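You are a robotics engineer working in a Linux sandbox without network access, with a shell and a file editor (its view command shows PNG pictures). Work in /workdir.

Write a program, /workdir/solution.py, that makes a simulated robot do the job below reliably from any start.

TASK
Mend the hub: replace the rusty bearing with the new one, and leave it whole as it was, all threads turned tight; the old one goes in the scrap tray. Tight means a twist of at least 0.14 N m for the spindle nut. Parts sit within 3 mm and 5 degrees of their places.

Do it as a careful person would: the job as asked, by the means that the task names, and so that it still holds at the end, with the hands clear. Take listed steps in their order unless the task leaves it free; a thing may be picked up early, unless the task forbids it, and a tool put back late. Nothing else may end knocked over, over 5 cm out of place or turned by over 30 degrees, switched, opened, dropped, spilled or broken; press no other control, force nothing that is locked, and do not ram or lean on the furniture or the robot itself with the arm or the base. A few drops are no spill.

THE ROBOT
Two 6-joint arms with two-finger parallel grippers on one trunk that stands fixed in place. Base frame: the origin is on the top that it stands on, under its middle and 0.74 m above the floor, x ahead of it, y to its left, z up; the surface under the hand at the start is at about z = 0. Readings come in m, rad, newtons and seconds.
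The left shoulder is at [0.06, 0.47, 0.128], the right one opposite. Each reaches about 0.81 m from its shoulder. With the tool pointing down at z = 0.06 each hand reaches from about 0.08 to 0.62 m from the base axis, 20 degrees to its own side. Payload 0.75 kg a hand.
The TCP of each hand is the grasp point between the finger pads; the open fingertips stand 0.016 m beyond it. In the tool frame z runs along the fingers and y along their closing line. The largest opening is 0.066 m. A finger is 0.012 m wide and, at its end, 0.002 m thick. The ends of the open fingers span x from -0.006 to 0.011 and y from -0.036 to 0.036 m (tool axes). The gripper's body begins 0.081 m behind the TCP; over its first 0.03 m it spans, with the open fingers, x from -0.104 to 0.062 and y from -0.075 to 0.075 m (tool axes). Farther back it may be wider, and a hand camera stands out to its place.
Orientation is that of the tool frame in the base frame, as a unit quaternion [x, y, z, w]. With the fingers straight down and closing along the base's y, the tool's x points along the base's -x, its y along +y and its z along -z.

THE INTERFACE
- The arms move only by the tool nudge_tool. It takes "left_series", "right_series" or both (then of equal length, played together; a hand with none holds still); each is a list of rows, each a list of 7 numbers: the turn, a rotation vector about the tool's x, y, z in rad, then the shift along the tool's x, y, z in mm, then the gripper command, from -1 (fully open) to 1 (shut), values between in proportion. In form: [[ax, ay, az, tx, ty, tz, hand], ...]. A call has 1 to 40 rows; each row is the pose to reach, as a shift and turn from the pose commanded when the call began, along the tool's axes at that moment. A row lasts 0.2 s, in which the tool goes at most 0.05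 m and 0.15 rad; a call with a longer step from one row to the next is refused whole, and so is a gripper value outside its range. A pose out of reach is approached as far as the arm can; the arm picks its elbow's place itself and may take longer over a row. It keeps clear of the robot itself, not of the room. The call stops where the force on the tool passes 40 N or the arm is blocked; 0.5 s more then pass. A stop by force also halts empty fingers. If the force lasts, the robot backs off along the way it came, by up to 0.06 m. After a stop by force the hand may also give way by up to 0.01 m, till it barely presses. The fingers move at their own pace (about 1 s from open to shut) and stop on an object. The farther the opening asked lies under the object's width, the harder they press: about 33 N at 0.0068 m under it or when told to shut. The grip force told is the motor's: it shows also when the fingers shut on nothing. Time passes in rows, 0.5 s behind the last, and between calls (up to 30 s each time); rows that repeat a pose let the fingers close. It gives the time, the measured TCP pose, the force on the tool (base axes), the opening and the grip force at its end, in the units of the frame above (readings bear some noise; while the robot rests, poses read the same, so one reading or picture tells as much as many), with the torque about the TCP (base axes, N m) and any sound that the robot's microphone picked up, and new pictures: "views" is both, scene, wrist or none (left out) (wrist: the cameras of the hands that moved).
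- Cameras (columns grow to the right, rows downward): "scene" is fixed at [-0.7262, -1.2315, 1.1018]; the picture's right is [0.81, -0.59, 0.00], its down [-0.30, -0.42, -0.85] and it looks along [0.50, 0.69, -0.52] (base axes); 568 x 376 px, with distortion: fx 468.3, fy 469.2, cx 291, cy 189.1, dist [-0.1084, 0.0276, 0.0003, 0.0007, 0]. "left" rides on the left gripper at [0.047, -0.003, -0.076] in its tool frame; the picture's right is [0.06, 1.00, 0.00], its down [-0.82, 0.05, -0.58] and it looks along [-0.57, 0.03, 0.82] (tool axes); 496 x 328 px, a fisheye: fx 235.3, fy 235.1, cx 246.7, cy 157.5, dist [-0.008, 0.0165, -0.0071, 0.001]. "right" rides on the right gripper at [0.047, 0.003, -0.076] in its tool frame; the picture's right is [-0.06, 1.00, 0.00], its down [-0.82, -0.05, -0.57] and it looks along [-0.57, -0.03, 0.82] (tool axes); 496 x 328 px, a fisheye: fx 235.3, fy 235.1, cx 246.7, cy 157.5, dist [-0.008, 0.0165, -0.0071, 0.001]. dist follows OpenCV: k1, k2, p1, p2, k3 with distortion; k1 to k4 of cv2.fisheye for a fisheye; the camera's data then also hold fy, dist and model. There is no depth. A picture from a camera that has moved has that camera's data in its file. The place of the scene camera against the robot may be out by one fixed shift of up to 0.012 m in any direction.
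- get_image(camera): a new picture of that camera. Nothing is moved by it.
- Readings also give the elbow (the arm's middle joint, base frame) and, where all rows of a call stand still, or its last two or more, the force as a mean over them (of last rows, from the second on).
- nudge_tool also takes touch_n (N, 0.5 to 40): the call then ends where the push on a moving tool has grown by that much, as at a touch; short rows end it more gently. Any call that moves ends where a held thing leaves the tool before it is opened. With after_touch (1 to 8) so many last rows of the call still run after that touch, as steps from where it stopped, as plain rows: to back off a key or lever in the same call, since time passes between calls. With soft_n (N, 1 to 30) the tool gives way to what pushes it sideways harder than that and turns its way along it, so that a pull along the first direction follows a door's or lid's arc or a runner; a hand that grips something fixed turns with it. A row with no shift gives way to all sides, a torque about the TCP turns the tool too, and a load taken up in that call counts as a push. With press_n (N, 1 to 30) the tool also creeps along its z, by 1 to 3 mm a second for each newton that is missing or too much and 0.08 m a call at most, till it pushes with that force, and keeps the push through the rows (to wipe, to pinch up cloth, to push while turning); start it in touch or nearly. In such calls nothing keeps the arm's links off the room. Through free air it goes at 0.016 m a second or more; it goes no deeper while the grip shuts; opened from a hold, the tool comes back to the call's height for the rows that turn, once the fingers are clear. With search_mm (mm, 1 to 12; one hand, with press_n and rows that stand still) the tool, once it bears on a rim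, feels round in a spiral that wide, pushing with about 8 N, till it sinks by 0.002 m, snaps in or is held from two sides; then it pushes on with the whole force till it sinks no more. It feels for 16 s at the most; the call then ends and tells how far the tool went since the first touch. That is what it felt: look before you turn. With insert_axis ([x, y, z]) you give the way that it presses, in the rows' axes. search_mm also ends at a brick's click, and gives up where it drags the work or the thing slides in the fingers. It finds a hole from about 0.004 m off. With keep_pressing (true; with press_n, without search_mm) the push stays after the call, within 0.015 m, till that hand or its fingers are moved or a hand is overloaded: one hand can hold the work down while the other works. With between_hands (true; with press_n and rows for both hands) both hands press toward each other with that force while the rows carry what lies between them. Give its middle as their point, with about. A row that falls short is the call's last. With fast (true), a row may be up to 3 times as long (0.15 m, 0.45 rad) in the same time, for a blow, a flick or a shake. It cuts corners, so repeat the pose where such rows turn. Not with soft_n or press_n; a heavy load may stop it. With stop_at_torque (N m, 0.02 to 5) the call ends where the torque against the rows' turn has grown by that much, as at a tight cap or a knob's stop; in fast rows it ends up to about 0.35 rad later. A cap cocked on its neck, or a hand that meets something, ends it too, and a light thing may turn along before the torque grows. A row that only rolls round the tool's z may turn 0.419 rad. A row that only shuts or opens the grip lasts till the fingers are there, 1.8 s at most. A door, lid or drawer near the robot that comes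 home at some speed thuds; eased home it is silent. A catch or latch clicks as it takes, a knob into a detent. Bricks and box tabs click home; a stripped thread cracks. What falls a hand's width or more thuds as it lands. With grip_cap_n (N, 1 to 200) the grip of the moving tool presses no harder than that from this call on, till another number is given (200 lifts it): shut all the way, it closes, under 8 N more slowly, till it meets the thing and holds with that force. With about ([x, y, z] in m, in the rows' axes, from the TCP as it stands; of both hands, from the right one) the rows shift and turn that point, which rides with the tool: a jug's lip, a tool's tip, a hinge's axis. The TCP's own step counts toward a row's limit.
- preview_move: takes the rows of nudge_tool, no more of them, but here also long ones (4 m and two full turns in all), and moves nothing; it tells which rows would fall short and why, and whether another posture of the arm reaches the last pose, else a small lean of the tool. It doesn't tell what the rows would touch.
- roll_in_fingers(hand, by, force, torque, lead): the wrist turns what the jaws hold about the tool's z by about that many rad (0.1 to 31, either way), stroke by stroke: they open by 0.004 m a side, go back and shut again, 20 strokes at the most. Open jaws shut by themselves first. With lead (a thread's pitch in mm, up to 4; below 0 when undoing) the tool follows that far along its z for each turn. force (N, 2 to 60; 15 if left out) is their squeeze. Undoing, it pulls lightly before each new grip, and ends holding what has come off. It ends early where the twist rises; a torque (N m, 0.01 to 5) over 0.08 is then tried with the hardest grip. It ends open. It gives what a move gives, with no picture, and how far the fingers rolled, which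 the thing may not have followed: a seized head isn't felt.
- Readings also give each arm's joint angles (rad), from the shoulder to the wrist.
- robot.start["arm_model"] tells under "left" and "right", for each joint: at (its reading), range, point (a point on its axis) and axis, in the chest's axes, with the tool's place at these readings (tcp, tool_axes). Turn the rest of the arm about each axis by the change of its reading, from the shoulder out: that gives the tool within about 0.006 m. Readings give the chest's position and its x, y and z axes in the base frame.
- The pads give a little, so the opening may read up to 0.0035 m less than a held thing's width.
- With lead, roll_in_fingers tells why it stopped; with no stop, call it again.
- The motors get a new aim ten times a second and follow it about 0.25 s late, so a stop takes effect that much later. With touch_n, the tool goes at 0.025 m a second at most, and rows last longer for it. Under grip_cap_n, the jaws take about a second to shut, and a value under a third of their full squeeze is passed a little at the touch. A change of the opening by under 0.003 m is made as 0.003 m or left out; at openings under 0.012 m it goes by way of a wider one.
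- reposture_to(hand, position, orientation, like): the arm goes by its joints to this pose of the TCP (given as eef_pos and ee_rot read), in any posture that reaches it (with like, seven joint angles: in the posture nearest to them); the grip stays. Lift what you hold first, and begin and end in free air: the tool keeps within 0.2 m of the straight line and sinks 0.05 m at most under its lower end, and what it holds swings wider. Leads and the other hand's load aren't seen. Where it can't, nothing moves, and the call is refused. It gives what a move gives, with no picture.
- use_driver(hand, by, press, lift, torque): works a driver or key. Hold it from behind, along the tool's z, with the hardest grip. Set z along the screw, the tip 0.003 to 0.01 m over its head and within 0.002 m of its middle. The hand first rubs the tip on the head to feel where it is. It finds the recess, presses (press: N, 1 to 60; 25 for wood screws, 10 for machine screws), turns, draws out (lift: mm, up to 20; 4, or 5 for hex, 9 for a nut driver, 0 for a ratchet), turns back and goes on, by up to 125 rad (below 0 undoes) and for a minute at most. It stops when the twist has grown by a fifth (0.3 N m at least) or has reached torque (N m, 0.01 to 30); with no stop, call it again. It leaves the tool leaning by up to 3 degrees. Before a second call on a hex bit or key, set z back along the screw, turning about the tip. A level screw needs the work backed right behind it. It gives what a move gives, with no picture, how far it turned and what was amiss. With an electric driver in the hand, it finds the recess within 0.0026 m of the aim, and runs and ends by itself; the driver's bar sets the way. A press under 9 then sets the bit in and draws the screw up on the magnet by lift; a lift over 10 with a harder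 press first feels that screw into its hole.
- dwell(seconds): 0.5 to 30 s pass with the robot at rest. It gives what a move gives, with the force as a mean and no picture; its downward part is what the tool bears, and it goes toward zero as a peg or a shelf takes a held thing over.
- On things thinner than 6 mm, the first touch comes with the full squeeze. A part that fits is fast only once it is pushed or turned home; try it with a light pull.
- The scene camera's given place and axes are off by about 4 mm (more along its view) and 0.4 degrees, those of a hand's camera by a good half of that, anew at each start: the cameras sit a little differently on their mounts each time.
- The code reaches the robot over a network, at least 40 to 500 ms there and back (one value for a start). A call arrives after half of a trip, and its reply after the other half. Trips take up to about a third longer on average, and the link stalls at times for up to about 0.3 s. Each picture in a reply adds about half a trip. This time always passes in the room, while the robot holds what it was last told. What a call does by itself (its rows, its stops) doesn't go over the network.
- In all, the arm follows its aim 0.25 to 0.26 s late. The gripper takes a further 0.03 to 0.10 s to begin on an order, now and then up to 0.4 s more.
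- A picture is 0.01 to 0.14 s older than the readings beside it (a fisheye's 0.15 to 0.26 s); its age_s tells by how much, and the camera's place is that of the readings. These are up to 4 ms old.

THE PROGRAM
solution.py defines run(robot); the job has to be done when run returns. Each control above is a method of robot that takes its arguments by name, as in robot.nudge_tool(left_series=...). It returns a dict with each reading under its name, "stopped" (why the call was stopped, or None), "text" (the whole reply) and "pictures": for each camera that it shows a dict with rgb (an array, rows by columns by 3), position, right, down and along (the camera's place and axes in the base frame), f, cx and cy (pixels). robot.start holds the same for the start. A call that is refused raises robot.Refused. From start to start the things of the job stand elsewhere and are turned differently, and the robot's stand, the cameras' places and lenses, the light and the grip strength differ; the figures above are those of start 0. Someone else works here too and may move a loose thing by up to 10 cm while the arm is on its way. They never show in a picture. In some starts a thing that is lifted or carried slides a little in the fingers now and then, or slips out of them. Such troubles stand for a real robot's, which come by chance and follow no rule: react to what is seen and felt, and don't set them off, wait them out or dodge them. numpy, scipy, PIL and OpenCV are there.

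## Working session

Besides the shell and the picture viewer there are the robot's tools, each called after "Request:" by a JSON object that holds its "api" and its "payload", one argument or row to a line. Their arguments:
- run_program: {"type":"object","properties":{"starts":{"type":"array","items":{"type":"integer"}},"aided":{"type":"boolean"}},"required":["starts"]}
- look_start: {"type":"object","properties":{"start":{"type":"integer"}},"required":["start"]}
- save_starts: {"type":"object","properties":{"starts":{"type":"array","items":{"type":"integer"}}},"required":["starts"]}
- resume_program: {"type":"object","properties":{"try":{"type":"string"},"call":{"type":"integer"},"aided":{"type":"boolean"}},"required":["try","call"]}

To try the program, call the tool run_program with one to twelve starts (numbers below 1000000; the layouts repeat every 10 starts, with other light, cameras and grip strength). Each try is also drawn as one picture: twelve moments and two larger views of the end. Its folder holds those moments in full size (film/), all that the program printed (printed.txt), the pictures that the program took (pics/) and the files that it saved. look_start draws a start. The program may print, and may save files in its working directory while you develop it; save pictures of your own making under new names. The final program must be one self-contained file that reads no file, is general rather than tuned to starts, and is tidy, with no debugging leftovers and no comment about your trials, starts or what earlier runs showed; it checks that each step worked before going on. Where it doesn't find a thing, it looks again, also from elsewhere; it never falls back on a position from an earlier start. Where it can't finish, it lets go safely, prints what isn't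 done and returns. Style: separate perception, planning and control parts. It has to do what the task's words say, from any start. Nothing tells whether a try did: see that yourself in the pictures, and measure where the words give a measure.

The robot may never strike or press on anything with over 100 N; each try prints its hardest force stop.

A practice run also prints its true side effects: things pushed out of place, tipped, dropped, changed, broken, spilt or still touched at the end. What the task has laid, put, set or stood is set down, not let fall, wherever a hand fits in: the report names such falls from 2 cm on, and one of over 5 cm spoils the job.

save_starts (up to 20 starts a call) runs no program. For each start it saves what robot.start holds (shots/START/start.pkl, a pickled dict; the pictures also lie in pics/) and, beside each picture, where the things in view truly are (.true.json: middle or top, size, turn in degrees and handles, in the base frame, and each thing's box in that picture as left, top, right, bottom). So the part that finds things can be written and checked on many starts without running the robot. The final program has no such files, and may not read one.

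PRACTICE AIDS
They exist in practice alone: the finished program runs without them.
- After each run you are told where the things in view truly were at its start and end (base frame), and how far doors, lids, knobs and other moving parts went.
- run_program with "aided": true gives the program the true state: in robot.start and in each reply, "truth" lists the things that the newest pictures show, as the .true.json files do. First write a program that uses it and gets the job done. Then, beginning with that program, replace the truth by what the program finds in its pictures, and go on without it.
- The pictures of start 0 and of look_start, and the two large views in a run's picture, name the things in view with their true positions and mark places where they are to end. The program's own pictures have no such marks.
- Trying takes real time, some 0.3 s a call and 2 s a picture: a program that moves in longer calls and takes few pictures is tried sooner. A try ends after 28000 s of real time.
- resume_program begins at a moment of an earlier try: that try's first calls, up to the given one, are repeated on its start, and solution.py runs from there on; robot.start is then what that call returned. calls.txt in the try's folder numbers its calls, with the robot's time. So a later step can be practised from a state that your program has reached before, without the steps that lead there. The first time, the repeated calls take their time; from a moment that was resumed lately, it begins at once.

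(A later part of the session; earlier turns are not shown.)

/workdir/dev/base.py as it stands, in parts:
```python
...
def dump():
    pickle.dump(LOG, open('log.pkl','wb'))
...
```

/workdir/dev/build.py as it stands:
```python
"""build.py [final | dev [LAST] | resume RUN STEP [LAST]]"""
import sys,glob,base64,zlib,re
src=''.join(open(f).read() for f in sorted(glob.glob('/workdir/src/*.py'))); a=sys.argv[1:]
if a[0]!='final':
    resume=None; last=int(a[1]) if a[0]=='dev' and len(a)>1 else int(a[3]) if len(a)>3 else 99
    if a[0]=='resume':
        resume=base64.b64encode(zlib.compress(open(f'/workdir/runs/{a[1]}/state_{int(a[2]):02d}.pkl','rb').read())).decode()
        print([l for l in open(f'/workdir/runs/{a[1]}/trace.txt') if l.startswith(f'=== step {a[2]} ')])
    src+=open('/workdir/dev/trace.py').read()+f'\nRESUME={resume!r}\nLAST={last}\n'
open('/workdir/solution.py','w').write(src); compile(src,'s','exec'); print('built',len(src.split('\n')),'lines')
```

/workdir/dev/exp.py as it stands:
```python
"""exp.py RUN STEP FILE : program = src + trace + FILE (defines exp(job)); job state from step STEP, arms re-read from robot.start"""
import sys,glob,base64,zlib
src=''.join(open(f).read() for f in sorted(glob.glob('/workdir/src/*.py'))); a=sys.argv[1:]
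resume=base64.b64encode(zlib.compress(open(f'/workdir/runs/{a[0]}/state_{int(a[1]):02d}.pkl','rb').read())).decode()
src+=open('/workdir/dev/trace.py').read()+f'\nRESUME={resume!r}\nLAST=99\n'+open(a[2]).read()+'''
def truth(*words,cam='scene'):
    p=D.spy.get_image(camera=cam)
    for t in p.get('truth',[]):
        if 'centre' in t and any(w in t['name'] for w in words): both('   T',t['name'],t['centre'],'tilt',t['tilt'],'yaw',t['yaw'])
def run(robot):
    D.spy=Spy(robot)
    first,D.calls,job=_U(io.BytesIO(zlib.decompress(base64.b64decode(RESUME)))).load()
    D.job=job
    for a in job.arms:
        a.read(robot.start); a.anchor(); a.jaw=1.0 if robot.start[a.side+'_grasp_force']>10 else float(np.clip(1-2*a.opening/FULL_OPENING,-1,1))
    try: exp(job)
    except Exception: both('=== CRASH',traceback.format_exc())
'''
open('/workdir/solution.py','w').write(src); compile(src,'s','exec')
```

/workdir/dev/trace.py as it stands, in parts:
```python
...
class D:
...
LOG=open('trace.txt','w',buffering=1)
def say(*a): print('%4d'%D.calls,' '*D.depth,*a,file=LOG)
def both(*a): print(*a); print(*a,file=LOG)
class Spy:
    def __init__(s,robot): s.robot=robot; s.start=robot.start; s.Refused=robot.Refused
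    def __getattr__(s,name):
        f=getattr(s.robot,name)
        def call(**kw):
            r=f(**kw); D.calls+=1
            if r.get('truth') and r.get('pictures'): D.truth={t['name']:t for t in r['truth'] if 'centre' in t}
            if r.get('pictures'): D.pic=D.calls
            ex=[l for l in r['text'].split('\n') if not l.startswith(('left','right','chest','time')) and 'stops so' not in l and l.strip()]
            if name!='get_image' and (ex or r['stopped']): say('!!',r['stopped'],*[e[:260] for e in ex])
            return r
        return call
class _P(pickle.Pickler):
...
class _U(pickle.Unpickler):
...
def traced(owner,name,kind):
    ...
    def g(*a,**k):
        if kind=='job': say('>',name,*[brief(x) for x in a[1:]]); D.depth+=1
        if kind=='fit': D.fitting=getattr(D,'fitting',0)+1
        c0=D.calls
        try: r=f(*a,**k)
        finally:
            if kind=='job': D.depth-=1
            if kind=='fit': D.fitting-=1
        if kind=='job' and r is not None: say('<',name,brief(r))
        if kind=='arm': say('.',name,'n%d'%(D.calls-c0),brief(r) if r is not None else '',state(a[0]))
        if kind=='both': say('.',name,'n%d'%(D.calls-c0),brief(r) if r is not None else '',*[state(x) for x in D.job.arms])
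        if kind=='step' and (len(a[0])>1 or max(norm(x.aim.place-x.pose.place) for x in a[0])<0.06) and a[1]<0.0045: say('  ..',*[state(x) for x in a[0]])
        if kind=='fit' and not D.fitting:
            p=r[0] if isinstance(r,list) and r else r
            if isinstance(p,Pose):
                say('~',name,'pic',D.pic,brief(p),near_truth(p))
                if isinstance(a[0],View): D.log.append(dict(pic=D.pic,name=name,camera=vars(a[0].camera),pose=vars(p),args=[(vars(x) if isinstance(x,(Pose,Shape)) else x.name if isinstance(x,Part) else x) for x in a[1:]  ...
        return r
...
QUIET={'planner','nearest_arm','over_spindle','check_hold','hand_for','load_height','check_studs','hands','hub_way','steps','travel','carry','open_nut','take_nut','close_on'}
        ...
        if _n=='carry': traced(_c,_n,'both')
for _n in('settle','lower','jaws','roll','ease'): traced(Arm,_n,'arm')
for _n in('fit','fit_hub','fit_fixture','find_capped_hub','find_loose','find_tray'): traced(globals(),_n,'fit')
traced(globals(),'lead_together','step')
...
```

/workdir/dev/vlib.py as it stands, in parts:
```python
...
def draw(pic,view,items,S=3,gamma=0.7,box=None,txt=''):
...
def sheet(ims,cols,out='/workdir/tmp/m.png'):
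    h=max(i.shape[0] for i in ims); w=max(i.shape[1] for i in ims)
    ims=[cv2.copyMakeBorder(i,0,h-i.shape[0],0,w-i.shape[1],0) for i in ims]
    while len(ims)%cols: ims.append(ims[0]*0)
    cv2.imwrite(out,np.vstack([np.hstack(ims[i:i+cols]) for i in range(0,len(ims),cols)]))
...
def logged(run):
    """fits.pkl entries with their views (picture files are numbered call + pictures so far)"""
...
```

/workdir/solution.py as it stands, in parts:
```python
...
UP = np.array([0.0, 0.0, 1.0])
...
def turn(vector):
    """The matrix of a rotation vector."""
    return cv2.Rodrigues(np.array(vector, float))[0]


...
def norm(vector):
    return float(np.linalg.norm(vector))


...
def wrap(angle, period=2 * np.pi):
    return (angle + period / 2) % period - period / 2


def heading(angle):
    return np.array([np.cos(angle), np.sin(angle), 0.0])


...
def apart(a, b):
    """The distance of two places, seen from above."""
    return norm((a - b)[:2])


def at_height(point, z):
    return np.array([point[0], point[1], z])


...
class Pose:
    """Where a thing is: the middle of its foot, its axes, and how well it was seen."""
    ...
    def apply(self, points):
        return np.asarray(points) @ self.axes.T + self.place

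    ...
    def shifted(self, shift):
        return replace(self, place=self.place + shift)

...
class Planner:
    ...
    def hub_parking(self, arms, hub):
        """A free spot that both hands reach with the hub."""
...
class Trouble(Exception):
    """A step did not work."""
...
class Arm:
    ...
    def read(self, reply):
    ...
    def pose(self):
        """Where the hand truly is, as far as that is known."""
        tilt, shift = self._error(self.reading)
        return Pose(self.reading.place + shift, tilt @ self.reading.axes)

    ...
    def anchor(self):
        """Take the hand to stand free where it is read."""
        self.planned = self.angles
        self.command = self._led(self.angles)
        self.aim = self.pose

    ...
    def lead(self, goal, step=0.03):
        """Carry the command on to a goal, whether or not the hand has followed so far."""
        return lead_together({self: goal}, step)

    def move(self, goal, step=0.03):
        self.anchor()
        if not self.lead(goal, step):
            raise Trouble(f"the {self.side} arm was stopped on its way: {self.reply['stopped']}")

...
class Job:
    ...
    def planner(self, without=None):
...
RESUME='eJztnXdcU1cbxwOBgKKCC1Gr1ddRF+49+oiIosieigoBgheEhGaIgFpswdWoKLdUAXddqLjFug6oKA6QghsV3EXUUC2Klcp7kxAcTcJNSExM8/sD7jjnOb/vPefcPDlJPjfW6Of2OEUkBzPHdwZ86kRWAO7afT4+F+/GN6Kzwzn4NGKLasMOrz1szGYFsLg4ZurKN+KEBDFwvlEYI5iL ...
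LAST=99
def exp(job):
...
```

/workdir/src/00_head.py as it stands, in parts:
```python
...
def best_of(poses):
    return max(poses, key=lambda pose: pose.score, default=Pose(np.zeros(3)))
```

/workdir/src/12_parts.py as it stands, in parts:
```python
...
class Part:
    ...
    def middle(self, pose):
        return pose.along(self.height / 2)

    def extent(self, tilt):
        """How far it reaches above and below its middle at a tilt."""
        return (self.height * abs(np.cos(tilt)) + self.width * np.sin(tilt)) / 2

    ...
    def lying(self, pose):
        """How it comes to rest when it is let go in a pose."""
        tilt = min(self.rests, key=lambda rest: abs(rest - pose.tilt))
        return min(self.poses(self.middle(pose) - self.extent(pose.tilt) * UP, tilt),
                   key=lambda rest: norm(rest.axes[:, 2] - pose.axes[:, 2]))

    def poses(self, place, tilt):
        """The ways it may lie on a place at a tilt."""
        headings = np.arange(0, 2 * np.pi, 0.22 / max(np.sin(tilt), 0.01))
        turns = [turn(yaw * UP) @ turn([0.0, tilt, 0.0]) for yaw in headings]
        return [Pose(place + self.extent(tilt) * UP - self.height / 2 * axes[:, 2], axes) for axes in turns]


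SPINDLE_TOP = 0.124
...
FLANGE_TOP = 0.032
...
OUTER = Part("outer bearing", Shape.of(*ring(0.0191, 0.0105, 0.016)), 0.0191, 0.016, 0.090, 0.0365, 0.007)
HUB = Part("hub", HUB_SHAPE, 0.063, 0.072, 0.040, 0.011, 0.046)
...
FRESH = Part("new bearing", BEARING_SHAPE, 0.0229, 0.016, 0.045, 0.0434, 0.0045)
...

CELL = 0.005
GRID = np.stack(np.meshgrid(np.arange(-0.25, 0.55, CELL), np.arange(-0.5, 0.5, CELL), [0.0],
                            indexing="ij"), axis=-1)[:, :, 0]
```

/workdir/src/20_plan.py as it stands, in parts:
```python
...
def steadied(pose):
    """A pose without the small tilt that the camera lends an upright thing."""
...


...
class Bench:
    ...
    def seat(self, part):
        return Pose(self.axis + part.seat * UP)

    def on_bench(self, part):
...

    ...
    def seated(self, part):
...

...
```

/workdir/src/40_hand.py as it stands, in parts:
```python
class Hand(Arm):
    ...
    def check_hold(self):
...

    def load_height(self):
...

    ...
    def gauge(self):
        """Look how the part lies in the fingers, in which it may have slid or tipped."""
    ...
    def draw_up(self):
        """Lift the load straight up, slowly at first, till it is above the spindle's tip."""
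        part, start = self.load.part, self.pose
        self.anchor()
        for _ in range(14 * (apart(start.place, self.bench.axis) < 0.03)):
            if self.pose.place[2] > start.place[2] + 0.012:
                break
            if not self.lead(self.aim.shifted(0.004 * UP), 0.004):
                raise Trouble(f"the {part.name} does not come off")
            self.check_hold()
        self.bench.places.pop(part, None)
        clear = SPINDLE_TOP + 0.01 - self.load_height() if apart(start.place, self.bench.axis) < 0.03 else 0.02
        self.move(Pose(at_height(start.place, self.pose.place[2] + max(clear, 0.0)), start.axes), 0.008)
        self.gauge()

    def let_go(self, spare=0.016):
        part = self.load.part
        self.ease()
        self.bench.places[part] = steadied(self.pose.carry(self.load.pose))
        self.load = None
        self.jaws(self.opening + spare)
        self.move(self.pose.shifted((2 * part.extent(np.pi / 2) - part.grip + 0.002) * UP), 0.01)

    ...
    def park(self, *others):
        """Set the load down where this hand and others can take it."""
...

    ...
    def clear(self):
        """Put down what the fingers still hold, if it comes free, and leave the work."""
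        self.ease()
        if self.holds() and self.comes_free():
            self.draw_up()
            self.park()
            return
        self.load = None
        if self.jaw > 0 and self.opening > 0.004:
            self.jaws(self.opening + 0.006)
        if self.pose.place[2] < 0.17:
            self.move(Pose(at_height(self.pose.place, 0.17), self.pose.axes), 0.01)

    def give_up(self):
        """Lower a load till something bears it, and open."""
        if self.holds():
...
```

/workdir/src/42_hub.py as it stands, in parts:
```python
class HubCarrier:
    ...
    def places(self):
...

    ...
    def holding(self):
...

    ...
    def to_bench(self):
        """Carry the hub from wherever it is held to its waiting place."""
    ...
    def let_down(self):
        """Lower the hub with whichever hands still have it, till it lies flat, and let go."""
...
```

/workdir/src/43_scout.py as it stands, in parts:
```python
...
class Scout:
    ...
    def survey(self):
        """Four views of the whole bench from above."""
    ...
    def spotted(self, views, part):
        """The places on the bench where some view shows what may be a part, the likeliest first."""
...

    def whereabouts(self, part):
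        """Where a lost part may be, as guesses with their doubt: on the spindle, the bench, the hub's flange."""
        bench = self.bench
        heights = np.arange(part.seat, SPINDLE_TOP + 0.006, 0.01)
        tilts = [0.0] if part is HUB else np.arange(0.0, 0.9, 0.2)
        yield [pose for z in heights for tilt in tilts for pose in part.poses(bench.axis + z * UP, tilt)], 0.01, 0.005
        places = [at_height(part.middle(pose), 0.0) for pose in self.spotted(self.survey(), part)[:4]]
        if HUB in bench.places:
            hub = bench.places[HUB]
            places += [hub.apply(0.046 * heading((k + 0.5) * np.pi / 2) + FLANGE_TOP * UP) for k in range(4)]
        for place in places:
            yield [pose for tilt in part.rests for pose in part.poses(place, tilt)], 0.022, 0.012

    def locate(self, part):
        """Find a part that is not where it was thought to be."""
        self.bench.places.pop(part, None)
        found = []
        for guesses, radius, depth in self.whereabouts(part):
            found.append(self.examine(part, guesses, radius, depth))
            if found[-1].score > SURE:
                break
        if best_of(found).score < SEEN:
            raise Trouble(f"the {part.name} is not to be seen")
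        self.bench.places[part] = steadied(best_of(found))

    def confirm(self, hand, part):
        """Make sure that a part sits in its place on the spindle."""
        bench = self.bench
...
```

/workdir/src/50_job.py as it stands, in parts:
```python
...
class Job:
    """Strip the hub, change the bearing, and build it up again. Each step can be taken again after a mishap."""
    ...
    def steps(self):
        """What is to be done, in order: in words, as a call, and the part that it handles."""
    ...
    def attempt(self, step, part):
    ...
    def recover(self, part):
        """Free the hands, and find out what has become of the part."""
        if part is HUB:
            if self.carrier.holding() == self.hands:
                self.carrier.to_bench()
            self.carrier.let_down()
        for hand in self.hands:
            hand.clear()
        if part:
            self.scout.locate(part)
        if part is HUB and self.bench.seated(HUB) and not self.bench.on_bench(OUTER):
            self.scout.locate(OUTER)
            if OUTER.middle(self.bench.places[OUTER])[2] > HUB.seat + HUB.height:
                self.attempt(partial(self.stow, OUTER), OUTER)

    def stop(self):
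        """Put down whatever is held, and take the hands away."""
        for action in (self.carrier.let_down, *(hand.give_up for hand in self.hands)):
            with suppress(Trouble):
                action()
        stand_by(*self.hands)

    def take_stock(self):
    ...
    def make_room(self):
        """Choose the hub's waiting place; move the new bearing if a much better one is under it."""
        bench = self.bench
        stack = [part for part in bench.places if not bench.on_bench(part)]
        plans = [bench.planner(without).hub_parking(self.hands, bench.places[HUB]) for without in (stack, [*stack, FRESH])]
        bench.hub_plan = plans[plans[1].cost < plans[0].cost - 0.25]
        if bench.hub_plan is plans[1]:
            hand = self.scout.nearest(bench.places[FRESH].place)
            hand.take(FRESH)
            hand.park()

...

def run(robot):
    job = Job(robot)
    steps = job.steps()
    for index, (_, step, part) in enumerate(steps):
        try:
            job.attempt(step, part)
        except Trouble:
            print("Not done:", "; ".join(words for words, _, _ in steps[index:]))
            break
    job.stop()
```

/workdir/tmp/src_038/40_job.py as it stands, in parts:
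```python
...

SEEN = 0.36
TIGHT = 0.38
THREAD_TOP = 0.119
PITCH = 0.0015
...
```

```bash
cd /workdir && python3 - <<'E'
def sub(f,*pairs):
    s=open(f).read()
    for a,b in pairs:
        assert s.count(a)==1,(f,a,s.count(a)); s=s.replace(a,b)
    open(f,'w').write(s)
sub('src/12_parts.py',('''        tilt = min(self.rests, key=lambda rest: abs(rest - pose.tilt))
        return min(self.poses(self.middle(pose) - self.extent(pose.tilt) * UP, tilt),
                   key=lambda rest: norm(rest.axes[:, 2] - pose.axes[:, 2]))
''','''        tilt = min(self.rests, key=lambda rest: abs(rest - pose.tilt))
        under = self.middle(pose) - self.extent(pose.tilt) * UP
        if not tilt:
            return Pose(under, turn(pose.yaw * UP))
        return min(self.poses(under, tilt), key=lambda rest: norm(rest.axes[:, 2] - pose.axes[:, 2]))
'''))
sub('src/40_hand.py',('(2 * part.extent(np.pi / 2) - part.grip + 0.002)','(max(part.height, part.width) - part.grip + 0.012)'),
('''        """Lift the load straight up, slowly at first, till it is above the spindle's tip."""
        part, start = self.load.part, self.pose
        self.anchor()
        for _ in range(14 * (apart(start.place, self.bench.axis) < 0.03)):
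            if self.pose.place[2] > start.place[2] + 0.012:
                break
            if not self.lead(self.aim.shifted(0.004 * UP), 0.004):
                raise Trouble(f"the {part.name} does not come off")
            self.check_hold()
        self.bench.places.pop(part, None)
        clear = SPINDLE_TOP + 0.01 - self.load_height() if apart(start.place, self.bench.axis) < 0.03 else 0.02
        self.move(Pose(at_height(start.place, self.pose.place[2] + max(clear, 0.0)), start.axes), 0.008)
        self.gauge()
''','''        """Lift the load straight up; on the spindle, by small steps till it gives and then past the tip."""
        part, start, rise = self.load.part, self.pose, 0.02
        if apart(start.place, self.bench.axis) < 0.03:
            self.anchor()
            while self.pose.place[2] < start.place[2] + 0.012:
                if not self.lead(self.aim.shifted(0.004 * UP), 0.004) or self.aim.place[2] > start.place[2] + 0.06:
                    raise Trouble(f"the {part.name} does not come up")
                self.check_hold()
            rise = max(SPINDLE_TOP + 0.01 - self.load_height(), 0.0)
        self.move(Pose(at_height(start.place, self.pose.place[2] + rise), start.axes), 0.008)
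        self.gauge()
        self.bench.places.pop(part, None)
'''),
('''        """Put down what the fingers still hold, if it comes free, and leave the work."""''','''        """Leave the work. What the fingers still hold is parked if it comes free; True if it was."""'''),
('''            self.park()
            return
''','''            self.park()
            return True
'''),
('''self.pose.axes), 0.01)

    def give_up''','''self.pose.axes), 0.01)
        return False

    def give_up'''))
sub('src/43_scout.py',('''    def whereabouts(self, part):
        """Where a lost part may be, as guesses with their doubt: on the spindle, the bench, the hub's flange."""
        bench = self.bench
        heights''','''    def whereabouts(self, part, last):
        """Where a lost part may be, as guesses with their doubt: on the spindle, the bench or the hub's flange."""
        def resting(place):
            return [pose for tilt in part.rests for pose in part.poses(place, tilt)], 0.022, 0.012

        bench = self.bench
        if last is not None:
            yield resting(at_height(part.middle(last), 0.0))
        heights'''),
('''        places = [at_height(part.middle(pose), 0.0) for pose in self.spotted(self.survey(), part)[:4]]
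        if HUB in bench.places:
            hub = bench.places[HUB]
            places += [hub.apply(0.046 * heading((k + 0.5) * np.pi / 2) + FLANGE_TOP * UP) for k in range(4)]
        for place in places:
            yield [pose for tilt in part.rests for pose in part.poses(place, tilt)], 0.022, 0.012
''','''        for pose in self.spotted(self.survey(), part)[:4]:
            yield resting(at_height(part.middle(pose), 0.0))
        for angle in np.arange(np.pi / 4, 2 * np.pi, np.pi / 2) if HUB in bench.places else []:
            yield resting(bench.places[HUB].apply(0.046 * heading(angle) + FLANGE_TOP * UP))
'''),
('''        self.bench.places.pop(part, None)
        found = []
        for guesses, radius, depth in self.whereabouts(part):''','''        bench, found = self.bench, []
        last = bench.places[part] if bench.on_bench(part) else None
        bench.places.pop(part, None)
        for guesses, radius, depth in self.whereabouts(part, last):'''),
('''        self.bench.places[part] = steadied(best_of(found))
''','''        bench.places[part] = steadied(best_of(found))
        if bench.seated(part):
            bench.places[part].place = bench.seat(part).place
'''))
sub('src/50_job.py',('''        """Free the hands, and find out what has become of the part."""
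        if part is HUB:
            if self.carrier.holding() == self.hands:
                self.carrier.to_bench()
            self.carrier.let_down()
        for hand in self.hands:
            hand.clear()
        if part:
            self.scout.locate(part)
        if part is HUB and self.bench.seated(HUB) and not self.bench.on_bench(OUTER):
            self.scout.locate(OUTER)
            if OUTER.middle(self.bench.places[OUTER])[2] > HUB.seat + HUB.height:
                self.attempt(partial(self.stow, OUTER), OUTER)

    def stop(self):
        """Put down whatever is held, and take the hands away."""
        for action in (self.carrier.let_down, *(hand.give_up for hand in self.hands)):
''','''        """Free the hands, and find out what has become of the part."""
        if not self.free_hands() and part:
            self.scout.locate(part)
        if part is HUB and self.bench.seated(HUB) and not self.bench.on_bench(OUTER):
            with suppress(Trouble):
                self.scout.locate(OUTER)
                if OUTER.middle(self.bench.places[OUTER])[2] > HUB.seat + HUB.height:
                    self.attempt(partial(self.stow, OUTER), OUTER)

    def free_hands(self):
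        """Put down what is held; True if it was parked."""
        if self.carrier.holding() == self.hands:
            self.carrier.to_bench()
            return True
        self.carrier.let_down()
        return any([hand.clear() for hand in self.hands])

    def stop(self):
        """Put down whatever is held, if need be just where it is, and take the hands away."""
        for action in (self.free_hands, self.carrier.let_down, *(hand.give_up for hand in self.hands)):
'''),
('''        plans = [bench.planner(without).hub_parking(self.hands, bench.places[HUB]) for without in (stack, [*stack, FRESH])]
        bench.hub_plan = plans[plans[1].cost < plans[0].cost - 0.25]
        if bench.hub_plan is plans[1]:
''','''        bench.hub_plan, cleared = (bench.planner(without).hub_parking(self.hands, bench.places[HUB])
                                   for without in (stack, [*stack, FRESH]))
        if cleared.cost < bench.hub_plan.cost - 0.25:
            bench.hub_plan = cleared
'''))
s=open('dev/trace.py').read()
s=s.replace("if r.get('truth') and r.get('pictures'): D.truth={t['name']:t for t in r['truth'] if 'centre' in t}","if r.get('truth') and r.get('pictures'): D.truth={t['name']:t for t in r['truth'] if 'centre' in t}; watch()")
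s=s.replace("class Spy:","""D.known={}
def watch():
    for n,t in D.truth.items():
        o=D.known.get(n)
        if o is None or norm(np.subtract(t['centre'],o['centre']))>0.0015 or abs(t['tilt']-o['tilt'])>2 or ('hub' in n or 'tray' in n) and abs(wrap(t['yaw']-o['yaw'],360))>1.5:
            if o is not None: say('W',n,t['centre'],'tilt',t['tilt'],'yaw',t['yaw'],'was',o['centre'],o['yaw'])
            D.known[n]=t
class Spy:""")
s=s.replace("'stops so' not in l and l.strip()]","'stops so' not in l and not l.startswith('stopped') and l.strip()]")
s=s.replace("D.job.arms","D.job.hands")
a=s.index('QUIET='); b=s.index("for _n in('settle'")
s=s[:a]+'''QUIET={'over_spindle','check_hold','load_height','holds','between_pads','steps','travel','carry','move','grip','places','foot','holding','way_to','nearest','hand_for','attempt'}
for _c in (Hand,HubCarrier,Scout,Job):
    for _n,_f in list(vars(_c).items()):
        if callable(_f) and not _n.startswith('_') and _n not in QUIET and _n!='whereabouts': traced(_c,_n,'job')
traced(HubCarrier,'move','both'); traced(HubCarrier,'grip','job'); traced(Planner,'grasp','job')
for _n in('unscrew','tighten','screw_on','press_on','slide_on'): traced(globals(),_n,'job')
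_print=print
def print(*a,**k):
    if 'file' not in k and str(a[0]).startswith(('Mishap','Not done')): _print('%4d'%D.calls,*a,file=LOG); _print(D.calls,*a)
    else: _print(*a,**k)
'''+s[b:]
s=s.replace("'find_loose','find_tray'):","'find_loose','find_tray','fit_twice'):")
s=s.replace("p=r[0] if isinstance(r,list) and r else r","p=best_of(r) if isinstance(r,list) else r")
s=s.replace("if isinstance(a[0],View): D.log.append","if isinstance(a[0],View): D.log.append")
a=s.index('def run(robot):')
s=s[:a]+'''def go(job,first):
    try:
        for i,(words,step,part) in enumerate(job.steps()):
            if i<first: continue
            if i>LAST: break
            with open('state_%02d.pkl'%i,'wb') as f: _P(f).dump((i,D.calls,job))
            print('=== step',i,'after call',D.calls,words,file=LOG)
            job.attempt(step,part)
        else: job.stop()
        both('=== finished',D.calls)
    except Trouble as t:
        both('=== TROUBLE',i,D.calls,t); job.stop()
    except Exception: both('=== CRASH',traceback.format_exc())
    finally: pickle.dump(D.log,open('fits.pkl','wb'))
def run(robot):
    D.spy=Spy(robot); first=0
    if RESUME:
        first,D.calls,job=_U(io.BytesIO(zlib.decompress(base64.b64decode(RESUME)))).load()
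    else: job=Job(D.spy)
    D.job=job; go(job,first)
'''
open('dev/trace.py','w').write(s)
s=open('dev/exp.py').read().replace('job.arms','job.hands'); open('dev/exp.py','w').write(s)
E
python3 dev/build.py dev && python3 -m pyflakes solution.py 2>/dev/null | head; cd tmp && python3 -c "
exec(open('../solution.py').read())"; cd ..
```

```text
built 2002 lines
```

Request:
{"api": "run_program", "payload": {
  "starts": [10,14],
  "aided": true
}}

```text
start 10: the program ran to its end; ended at 10 s after 4 calls; force stops 0; side effects: none; picture: runs/051_start10/film.png
truly, at the start (base frame, m): new bearing middle [0.151, -0.19, 0.008], turned 143.0 degrees; four-stud hub middle [0.14, 0.05, 0.076], turned -90.0 degrees; red grease cap middle [0.14, 0.05, 0.125], turned -90.0 degrees; scrap tray top [0.054, 0.26, 0.004], turned -103.0 degrees; hub leaflet middle [0.447, 0.123, 0.133], turned -99.0 degrees; scrap tray middle [0.054, 0.26, 0.014], turned -103.0 degrees
truly, at the end (base frame, m): new bearing middle [0.151, -0.19, 0.008], turned 143.0 degrees; four-stud hub middle [0.14, 0.05, 0.076], turned -90.0 degrees; red grease cap middle [0.14, 0.05, 0.125], turned -90.0 degrees; scrap tray top [0.054, 0.26, 0.004], turned -103.0 degrees; hub leaflet middle [0.447, 0.123, 0.133], turned -99.0 degrees; scrap tray middle [0.054, 0.26, 0.014], turned -103.0 degrees
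=== CRASH Traceback (most recent call last):
  File "solution.py", line 1986, in go
    job.attempt(step,part)
    ~~~~~~~~~~~^^^^^^^^^^^
  File "solution.py", line 1764, in attempt
    return step()
  File "solution.py", line 1950, in g
    try: r=f(*a,**k)
           ~^^^^^^^^
  File "solution.py", line 1795, in take_stock
    self.scout.find_hub()
    ~~~~~~~~~~~~~~~~~~~^^
  File "solution.py", line 1950, in g
    try: r=f(*a,**k)
           ~^^^^^^^^
  File "solution.py", line 1586, in find_hub
    if hub.score > SEEN:
                   ^^^^
NameError: name 'SEEN' is not defined

start 14: the program ran to its end; ended at 9 s after 4 calls; force stops 0; side effects: none; picture: runs/051_start14/film.png
truly, at the start (base frame, m): new bearing middle [0.132, -0.12, 0.008], turned 32.0 degrees; four-stud hub middle [0.14, 0.05, 0.076], turned -90.0 degrees; red grease cap middle [0.14, 0.05, 0.125], turned -90.0 degrees; scrap tray top [0.085, 0.246, 0.004], turned -79.0 degrees; hub leaflet middle [0.388, 0.146, 0.133], turned -81.0 degrees; scrap tray middle [0.085, 0.246, 0.014], turned -79.0 degrees
truly, at the end (base frame, m): new bearing middle [0.132, -0.12, 0.008], turned 32.0 degrees; four-stud hub middle [0.14, 0.05, 0.076], turned -90.0 degrees; red grease cap middle [0.14, 0.05, 0.125], turned -90.0 degrees; scrap tray top [0.085, 0.246, 0.004], turned -79.0 degrees; hub leaflet middle [0.388, 0.146, 0.133], turned -81.0 degrees; scrap tray middle [0.085, 0.246, 0.014], turned -79.0 degrees
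=== CRASH Traceback (most recent call last):
  File "solution.py", line 1986, in go
    job.attempt(step,part)
    ~~~~~~~~~~~^^^^^^^^^^^
  File "solution.py", line 1764, in attempt
    return step()
  File "solution.py", line 1950, in g
    try: r=f(*a,**k)
           ~^^^^^^^^
  File "solution.py", line 1795, in take_stock
    self.scout.find_hub()
    ~~~~~~~~~~~~~~~~~~~^^
  File "solution.py", line 1950, in g
    try: r=f(*a,**k)
           ~^^^^^^^^
  File "solution.py", line 1586, in find_hub
    if hub.score > SEEN:
                   ^^^^
NameError: name 'SEEN' is not defined
```

```bash
cd /workdir && grep -n "CELL = " src/*; python3 - <<'E'
import glob
f=[f for f in glob.glob('src/*.py') if 'CELL = 0.005\n' in open(f).read()][0]; s=open(f).read()
open(f,'w').write(s.replace('CELL = 0.005\n','SEEN = 0.36\nCELL = 0.005\n'))
E
cat > dev/sub.py <<'E'
def sub(f,*pairs):
    f='/workdir/'+f; s=open(f).read()
    for a,b in pairs:
        assert s.count(a)==1,(f,a,s.count(a)); s=s.replace(a,b)
    open(f,'w').write(s)
E
cat >> dev/build.py <<'E'
import dis,builtins,types
g={'__name__':'x'}; plain=''.join(open(f).read() for f in sorted(glob.glob('/workdir/src/*.py'))); code=compile(plain,'s','exec'); exec(code,g)
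def walk(c):
    yield c
    for k in c.co_consts:
        if isinstance(k,types.CodeType): yield from walk(k)
used={i.argval for c in walk(code) for i in dis.get_instructions(c) if i.opname in('LOAD_GLOBAL','LOAD_NAME')}
attrs={i.argval for c in walk(code) for i in dis.get_instructions(c) if i.opname in('LOAD_ATTR','LOAD_METHOD')}
glob_={i.argval for c in walk(code) for i in dis.get_instructions(c) if i.opname=='LOAD_GLOBAL'}
print('undefined',[n for n in glob_ if n not in g and not hasattr(builtins,n)],'unused',[n for n in g if n not in used and not n.startswith('__') and n!='run'],
  [f'{k}.{n}' for k,c in g.items() if isinstance(c,type) and c.__module__=='x' for n in vars(c) if not n.startswith('__') and n not in attrs],
  'long',[i+1 for i,l in enumerate(plain.split('\n')) if len(l)>120])
E
python3 dev/build.py dev
```

```text
src/12_parts.py:105:CELL = 0.005
built 2003 lines
undefined [] unused [] [] long [1268, 1651]
```

Request:
{"api": "run_program", "payload": {
  "starts": [10,14],
  "aided": true
}}

```text
start 10: the program ran to its end; ended at 1042 s after 473 calls; force stops 0; side effects: none; picture: runs/052_start10/film.png
truly, at the start (base frame, m): new bearing middle [0.151, -0.19, 0.008], turned 143.0 degrees; four-stud hub middle [0.14, 0.05, 0.076], turned -90.0 degrees; red grease cap middle [0.14, 0.05, 0.125], turned -90.0 degrees; scrap tray top [0.054, 0.26, 0.004], turned -103.0 degrees; hub leaflet middle [0.447, 0.123, 0.133], turned -99.0 degrees; scrap tray middle [0.054, 0.26, 0.014], turned -103.0 degrees
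truly, at the end (base frame, m): new bearing middle [0.151, -0.19, 0.008], turned 143.0 degrees; bearing spacer middle [0.261, 0.091, 0.014], turned 151.0 degrees; four-stud hub middle [0.232, -0.092, 0.036], turned -86.0 degrees; small outer bearing middle [0.233, -0.092, 0.058], turned -85.0 degrees; spindle washer middle [0.22, 0.269, 0.002], turned -138.0 degrees; spindle nut middle [0.163, 0.227, 0.008], turned 49.0 degrees; red grease cap middle [0.21, 0.169, 0.018], turned 29.0 degrees; rusty bearing middle [0.14, 0.05, 0.053], turned -96.0 degrees; scrap tray top [0.054, 0.26, 0.004], turned -103.0 degrees; scrap tray middle [0.054, 0.26, 0.014], turned -103.0 degrees; hub leaflet middle [0.447, 0.123, 0.133], turned -99.0 degrees
306 Mishap: the rusty bearing does not come up.
340 Mishap: the left hand does not get to its place.
366 Mishap: the left hand does not get to its place.
400 Mishap: the left hand does not get to its place.
434 Mishap: the left hand does not get to its place.
468 Mishap: the left hand does not get to its place.
=== TROUBLE 12 468 no more tries

start 14: the program ran to its end; ended at 1604 s after 898 calls; force stops 0; side effects: none; picture: runs/052_start14/film.png
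truly, at the start (base frame, m): new bearing middle [0.132, -0.12, 0.008], turned 32.0 degrees; four-stud hub middle [0.14, 0.05, 0.076], turned -90.0 degrees; red grease cap middle [0.14, 0.05, 0.125], turned -90.0 degrees; scrap tray top [0.085, 0.246, 0.004], turned -79.0 degrees; hub leaflet middle [0.388, 0.146, 0.133], turned -81.0 degrees; scrap tray middle [0.085, 0.246, 0.014], turned -79.0 degrees
truly, at the end (base frame, m): 
496 Mishap: the outer bearing is not in its place.
615 Mishap: the outer bearing is not in its place.
709 Mishap: the fingers do not find the outer bearing.
765 Mishap: the left hand does not get to its place.
845 Mishap: the outer bearing is not to be seen.
893 Mishap: the left hand does not get to its place.
=== TROUBLE 16 893 no more tries
```

```bash
cd /workdir && awk '$1>=296 && $1<=342' runs/052_start10/trace.txt | grep -v '  \.\. ' | cut -c1-170 | head -60; echo; awk '$1>=484 && $1<=530' runs/052_start14/trace.txt | grep -v '  \.\. ' | cut -c1-190 | head -50
```

```text
 300     . settle n4  l [140.2  49.9  82.8] off[-0.2  0.1 -0.2] F[-0.  0.  4.] Tz-0.06 w0.0656
 303     . settle n3  l [140.   49.7  66.4] off[-0.6 -0.1  1.5] F[-0. -2.  5.] Tz-0.01 w0.0656
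 303    < reach_seat P([140.1  52.1  45. ] tilt 0.0 yaw 0 s0.00)
 304    . jaws n1  l [140.9  49.4  66.2] off[ 0.3 -0.4  1.3] F[ 1. -3. 10.] Tz-0.01 w0.0429
 304    > draw_up
 306     !! stopped in row 3 (left hand): the held thing left the tool; the commanded pose is now the measured one
 306 Mishap: the rusty bearing does not come up.
 306  > recover rusty bearing
 306   > free_hands
 306    > let_down
 306    > clear
 307     . ease n1  l [141.2  49.5  79. ] off[0. 0. 0.] F[-1.  7.  1.] Tz0.08 w0.0180
 308     . jaws n1  l [141.1  49.   78.9] off[-0.1 -0.5 -0.1] F[ 0. -4.  2.] Tz-0.02 w0.0240
 309    < clear False
 309    > clear
 310     . ease n1  r [ 194.1 -333.2  322. ] off[-3.4 -1.3  0.7] F[-0.  2. -2.] Tz-0.12 w0.0660
 310    < clear False
 310   < free_hands False
 310   > locate rusty bearing
 310    > examine rusty bearing (P([140.1  52.1  45. ] tilt 0.0 yaw 0 s0.00) P([138.5  52.1  49.3] tilt 11.5 yaw 0 s0.00) P([139.4  50.7  49.3] tilt 11.5 yaw 63 s0.00) P(
 314     . settle n1  l [131.7  36.7 212.6] off[-0.4  0.8 -0.7] F[-2. 13. -7.] Tz0.04 w0.0660
 315     W bearing spacer [0.261, 0.091, 0.014] tilt 0 yaw 151.0 was [0.139, 0.051, 0.149] -90.0
 316     . settle n1  l [151.   64.5 213.6] off[-1.3 -1.2  0.3] F[  2. -16.   6.] Tz0.01 w0.0660
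 317     ~ fit_twice pic 317 P([139.4  52.   44.9] tilt 0.4 yaw 0 s0.41) usty bearing d[-0.6  2.  -0.1] t0 y-96.0
 317    < examine P([139.4  52.   44.9] tilt 0.4 yaw 0 s0.41)
 317    > survey
 326    < survey (   )
 326    > spotted (   ) rusty bearing
 326     ~ find_loose pic 326 P([ 96.1 309.8   0.4] tilt 0.0 yaw -0 s0.26) 
 326     ~ find_loose pic 326 P([ 95.2 298.2  -0.1] tilt 0.0 yaw 0 s0.23) 
 326     ~ find_loose pic 326 P([ 10.1 -12.   -0.1] tilt 0.0 yaw 0 s0.27) 
 326     ~ find_loose pic 326 P([334.4 -54.5  -0.1] tilt 0.0 yaw 0 s0.25) 
 326    < spotted (P([ 10.1 -12.    0. ] tilt 0.0 yaw 0 s0.27) P([ 96.1 309.8   0. ] tilt 0.0 yaw -0 s0.26) P([ -4.9 -40.4   0. ] tilt 0.0 yaw -0 s0.26) P([334.4 -54.5   
 326    > examine rusty bearing (P([ 10.1 -12.    0. ] tilt 0.0 yaw 0 s0.00)) 0.022 0.012
 334     . settle n5  l [ 17.5 -24.3 166. ] off[ 6.7  5.8 14. ] F[ 1. 14. -4.] Tz0.07 w0.0660
 340 Mishap: the left hand does not get to its place.
 340  > recover rusty bearing
 340   > free_hands
 340    > let_down
 340    > clear
 341     . ease n1  l [ 19.8 -54.7 192.8] off[  2.8 -29.7  27. ] F[ 1. 23. -9.] Tz0.01 w0.0660
 341    < clear False
 341    > clear
 342     . ease n1  r [ 198.8 -327.   322.9] off[-1.1  0.4  0.7] F[-3. -3. -5.] Tz0.08 w0.0660
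 342    < clear False
 342   < free_hands False
 342   > locate rusty bearing
 342    > examine rusty bearing (P([140.1  52.1  45. ] tilt 0.0 yaw 0 s0.00) P([138.5  52.1  49.3] tilt 11.5 yaw 0 s0.00) P([139.4  50.7  49.3] tilt 11.5 yaw 63 s0.00) P(

 484  > mount outer bearing
 484   > confirm left outer bearing
 488    . settle n1  l [139.7  49.  162.7] off[-0.6 -1.4  2.7] F[  4. -15.   3.] Tz0.01 w0.0659
 489    W four-stud hub [0.14, 0.05, 0.076] tilt 0 yaw -89.0 was [0.241, -0.092, 0.036] -89.0
 489    W small outer bearing [0.141, 0.051, 0.129] tilt 2 yaw -92.0 was [0.242, -0.093, 0.058] -89.0
 489    ~ fit pic 489 P([142.5  48.3  90. ] tilt 0.2 yaw 0 s0.29) 
 489    > locate outer bearing
 489     > examine outer bearing (P([139.8  52.8  90. ] tilt 0.0 yaw 0 s0.00) P([138.2  52.8  93.6] tilt 11.5 yaw 0 s0.00) P([139.1  51.4  93.6] tilt 11.5 yaw 63 s0.00) P([140.8  51.5  93.6]
 493      . settle n1  l [130.8  36.7 215.4] off[-1.   0.2  2.1] F[  1. -12.   3.] Tz0.05 w0.0659
 495      . settle n1  l [152.   66.4 213.9] off[0.  0.1 0.6] F[  3. -16.   6.] Tz-0.01 w0.0659
 496      ~ fit_twice pic 496 P([145.9  49.6 117.8] tilt 22.6 yaw 132 s0.59) uter bearing d[ 4.9 -1.4 -3.2] t2 y-92.0
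 496     < examine P([145.9  49.6 117.8] tilt 22.6 yaw 132 s0.59)
 496 Mishap: the outer bearing is not in its place.
 496  > recover outer bearing
 496   > free_hands
 496    > let_down
 496    > clear
 497     . ease n1  l [152.4  67.2 213.9] off[0.4 0.8 0. ] F[ 2. -5.  4.] Tz-0.02 w0.0659
 497    < clear False
 497    > clear
 498     . ease n1  r [ 197.4 -328.5  319.6] off[-0.3  0.7  0.3] F[5. 1. 8.] Tz0.11 w0.0655
 498    < clear False
 498   < free_hands False
 498   > locate outer bearing
 498    > examine outer bearing (P([139.8  52.8  90. ] tilt 0.0 yaw 0 s0.00) P([138.2  52.8  93.6] tilt 11.5 yaw 0 s0.00) P([139.1  51.4  93.6] tilt 11.5 yaw 63 s0.00) P([140.8  51.5  93.6] 
 499     . settle n1  l [133.4  36.1 209.9] off[ 1.6 -0.4 -3.4] F[-3. 16. -8.] Tz-0.03 w0.0659
 501     . settle n1  l [150.2  65.4 215.3] off[-1.8 -0.9  2. ] F[  4. -14.   6.] Tz0.04 w0.0659
 502     ~ fit_twice pic 502 P([140.6  53.2 120.2] tilt 0.2 yaw 0 s0.58) uter bearing d[-0.4  2.2 -0.8] t2 y-92.0
 502    < examine P([140.6  53.2 120.2] tilt 0.2 yaw 0 s0.58)
 502  > mount outer bearing
 502   > fetch outer bearing
 502    > take outer bearing
 502     > reach_for outer bearing
 502      > grasp left outer bearing P([140.6  53.2 120.2] tilt 0.0 yaw 0 s0.58) 0.0562 ()
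 502      < grasp (-0.07046 0)
 506      . settle n1  l [143.3  52.7 199.3] off[ 0.2 -0.4  2.2] F[ 1. -4. -2.] Tz-0.01 w0.0659
 507      ~ fit pic 507 P([140.   53.6 122.3] tilt 0.1 yaw 0 s0.61) uter bearing d[-1.   2.6  1.3] t2 y-92.0
 508      . settle n1  l [142.2  55.1 163.9] off[-0.2  1.7 -0.5] F[ 1. -4.  6.] Tz0.00 w0.0562
 509      ~ fit pic 509 P([139.7  53.7 122.4] tilt 0.2 yaw 0 s0.63) uter bearing d[-1.3  2.7  1.4] t2 y-92.0
 510      . settle n1  l [142.1  53.  144.5] off[-0.1 -0.5 -0.9] F[ 1. -3.  6.] Tz0.02 w0.0562
 510     < reach_for P([139.7  53.7 122.4] tilt 0.2 yaw 0 s0.63)
 511     . jaws n1  l [141.7  52.9 142.7] off[-0.5 -0.6 -2.7] F[ 0. -4.  4.] Tz0.00 w0.0371
 511     > draw_up
 515      > gauge
 516       W small outer bearing [0.141, 0.05, 0.139] tilt 0 yaw -92.0 was [0.141, 0.051, 0.129] -92.0
 516       ~ fit pic 516 P([139.   53.4 134.5] tilt 0.4 yaw -0 s0.34) uter bearing d[-2.   3.4  3.5] t0 y-92.0
 516       ~ fit pic 516 P([150.2  52.4 131.9] tilt 46.4 yaw 2 s0.44) uter bearing d[9.2 2.4 0.9] t0 y-92.0
 516       ~ fit pic 516 P([149.4  51.8 130.4] tilt 34.5 yaw 1 s0.36) uter bearing d[ 8.4  1.8 -0.6] t0 y-92.0
 516       ~ fit pic 516 P([135.3  53.6 140.2] tilt 22.8 yaw -0 s0.30) uter bearing d[-5.7  3.6  9.2] t0 y-92.0
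 516       ~ fit pic 516 P([144.4  52.4 128.3] tilt 11.2 yaw 0 s0.39) uter bearing d[ 3.4  2.4 -2.7] t0 y-92.0
```

```bash
cd /workdir && cat > tmp/v7.py <<'E'
exec(open('dev/vlib.py').read())
ims=[];seen=set()
for e,v in logged('runs/052_start14'):
    if e['pic'] in seen or e['pic']<485: continue
    seen.add(e['pic']); p=Pose(**e['pose'])
    if len(ims)<10: ims.append(draw(v.pic,v,[(OUTER.shape,p)],2,box=150,txt='%d %.2f'%(e['pic'],p.score)))
sheet(ims,5)
E
python3 tmp/v7.py; grep -E " W |Mishap|< examine|> (park|slide_on|let_go)" runs/052_start14/trace.txt | awk '$1>=516' | cut -c1-150 | head -40
```

```text
 516       W small outer bearing [0.141, 0.05, 0.139] tilt 0 yaw -92.0 was [0.141, 0.051, 0.129] -92.0
 516   > slide_on
 521      W small outer bearing [0.14, 0.05, 0.137] tilt 1 yaw -167.0 was [0.141, 0.05, 0.139] -92.0
 538    > let_go 0.005
 543    W bearing spacer [0.14, 0.05, 0.106] tilt 1 yaw -92.0 was [0.14, 0.05, 0.075] -92.0
 543    W four-stud hub [0.14, 0.051, 0.107] tilt 3 yaw -92.0 was [0.14, 0.05, 0.076] -89.0
 543    W small outer bearing [0.14, 0.051, 0.139] tilt 0 yaw -167.0 was [0.14, 0.05, 0.137] -167.0
 550     < examine P([146.8  57.2 100.7] tilt 34.2 yaw -138 s0.33)
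 566     < examine P([-26.6 166.3   3.3] tilt 0.2 yaw 0 s0.39)
 573     < examine P([121.2 308.5  -4.3] tilt 0.3 yaw -0 s0.16)
 580     < examine P([ 45.8 295.6   0.7] tilt 0.0 yaw -0 s0.13)
 587     < examine P([374.4 363.    0.1] tilt 0.0 yaw 0 s0.09)
 594     < examine P([131.2  80.6  73.5] tilt 0.2 yaw 0 s0.20)
 601     < examine P([110.2  50.9  73. ] tilt 0.1 yaw -0 s0.20)
 608     < examine P([136.2  -7.5  74.1] tilt 0.2 yaw -0 s0.15)
 615     < examine P([177.9  64.7  71.6] tilt 0.1 yaw -0 s0.12)
 615 Mishap: the outer bearing is not in its place.
 625    < examine P([-28.6 167.7   5.4] tilt 0.2 yaw 0 s0.39)
 632    < examine P([147.1  57.  100.6] tilt 34.3 yaw -138 s0.33)
 648    < examine P([-27.  166.2   3.9] tilt 0.2 yaw 0 s0.42)
 655    < examine P([ 36.8 294.2   0.1] tilt 0.1 yaw 0 s0.21)
 662    < examine P([115.1 307.   -0.9] tilt 0.1 yaw 0 s0.21)
 669    < examine P([ 62.8 162.1  -2.7] tilt 0.1 yaw -0 s0.14)
 676    < examine P([130.8  80.3  73.8] tilt 0.0 yaw -0 s0.19)
 683    < examine P([110.6  49.7  71. ] tilt 0.2 yaw 0 s0.15)
 690    < examine P([132.4  -8.   77. ] tilt 0.3 yaw -0 s0.17)
 697    < examine P([170.1  58.7  74.7] tilt 0.2 yaw -0 s0.16)
 709 Mishap: the fingers do not find the outer bearing.
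 720    < examine P([-28.3 168.7   4.9] tilt 0.2 yaw 0 s0.39)
 727    < examine P([140.4  43.1 100.8] tilt 34.0 yaw 92 s0.35)
 743    < examine P([-25.9 167.1   2.4] tilt 0.1 yaw 0 s0.37)
 750    < examine P([118.3 309.   -0.4] tilt 0.0 yaw 0 s0.14)
 757    < examine P([ 45.1 295.7   0.1] tilt 0.1 yaw -0 s0.16)
 765 Mishap: the left hand does not get to its place.
 775    < examine P([131.9  63.3 113.2] tilt 45.9 yaw -114 s0.30)
 791    < examine P([119.5 308.1  -1. ] tilt 0.1 yaw 0 s0.14)
 798    < examine P([ 36.5 294.2   0.5] tilt 0.1 yaw 0 s0.21)
 805    < examine P([ 70.3 162.6   1.1] tilt 0.0 yaw 0 s0.15)
 815    < examine P([ -93.6 -119.2    0.2] tilt 0.0 yaw 0 s0.15)
 824    < examine P([132.6  79.4  68.3] tilt 0.3 yaw -0 s0.21)
```

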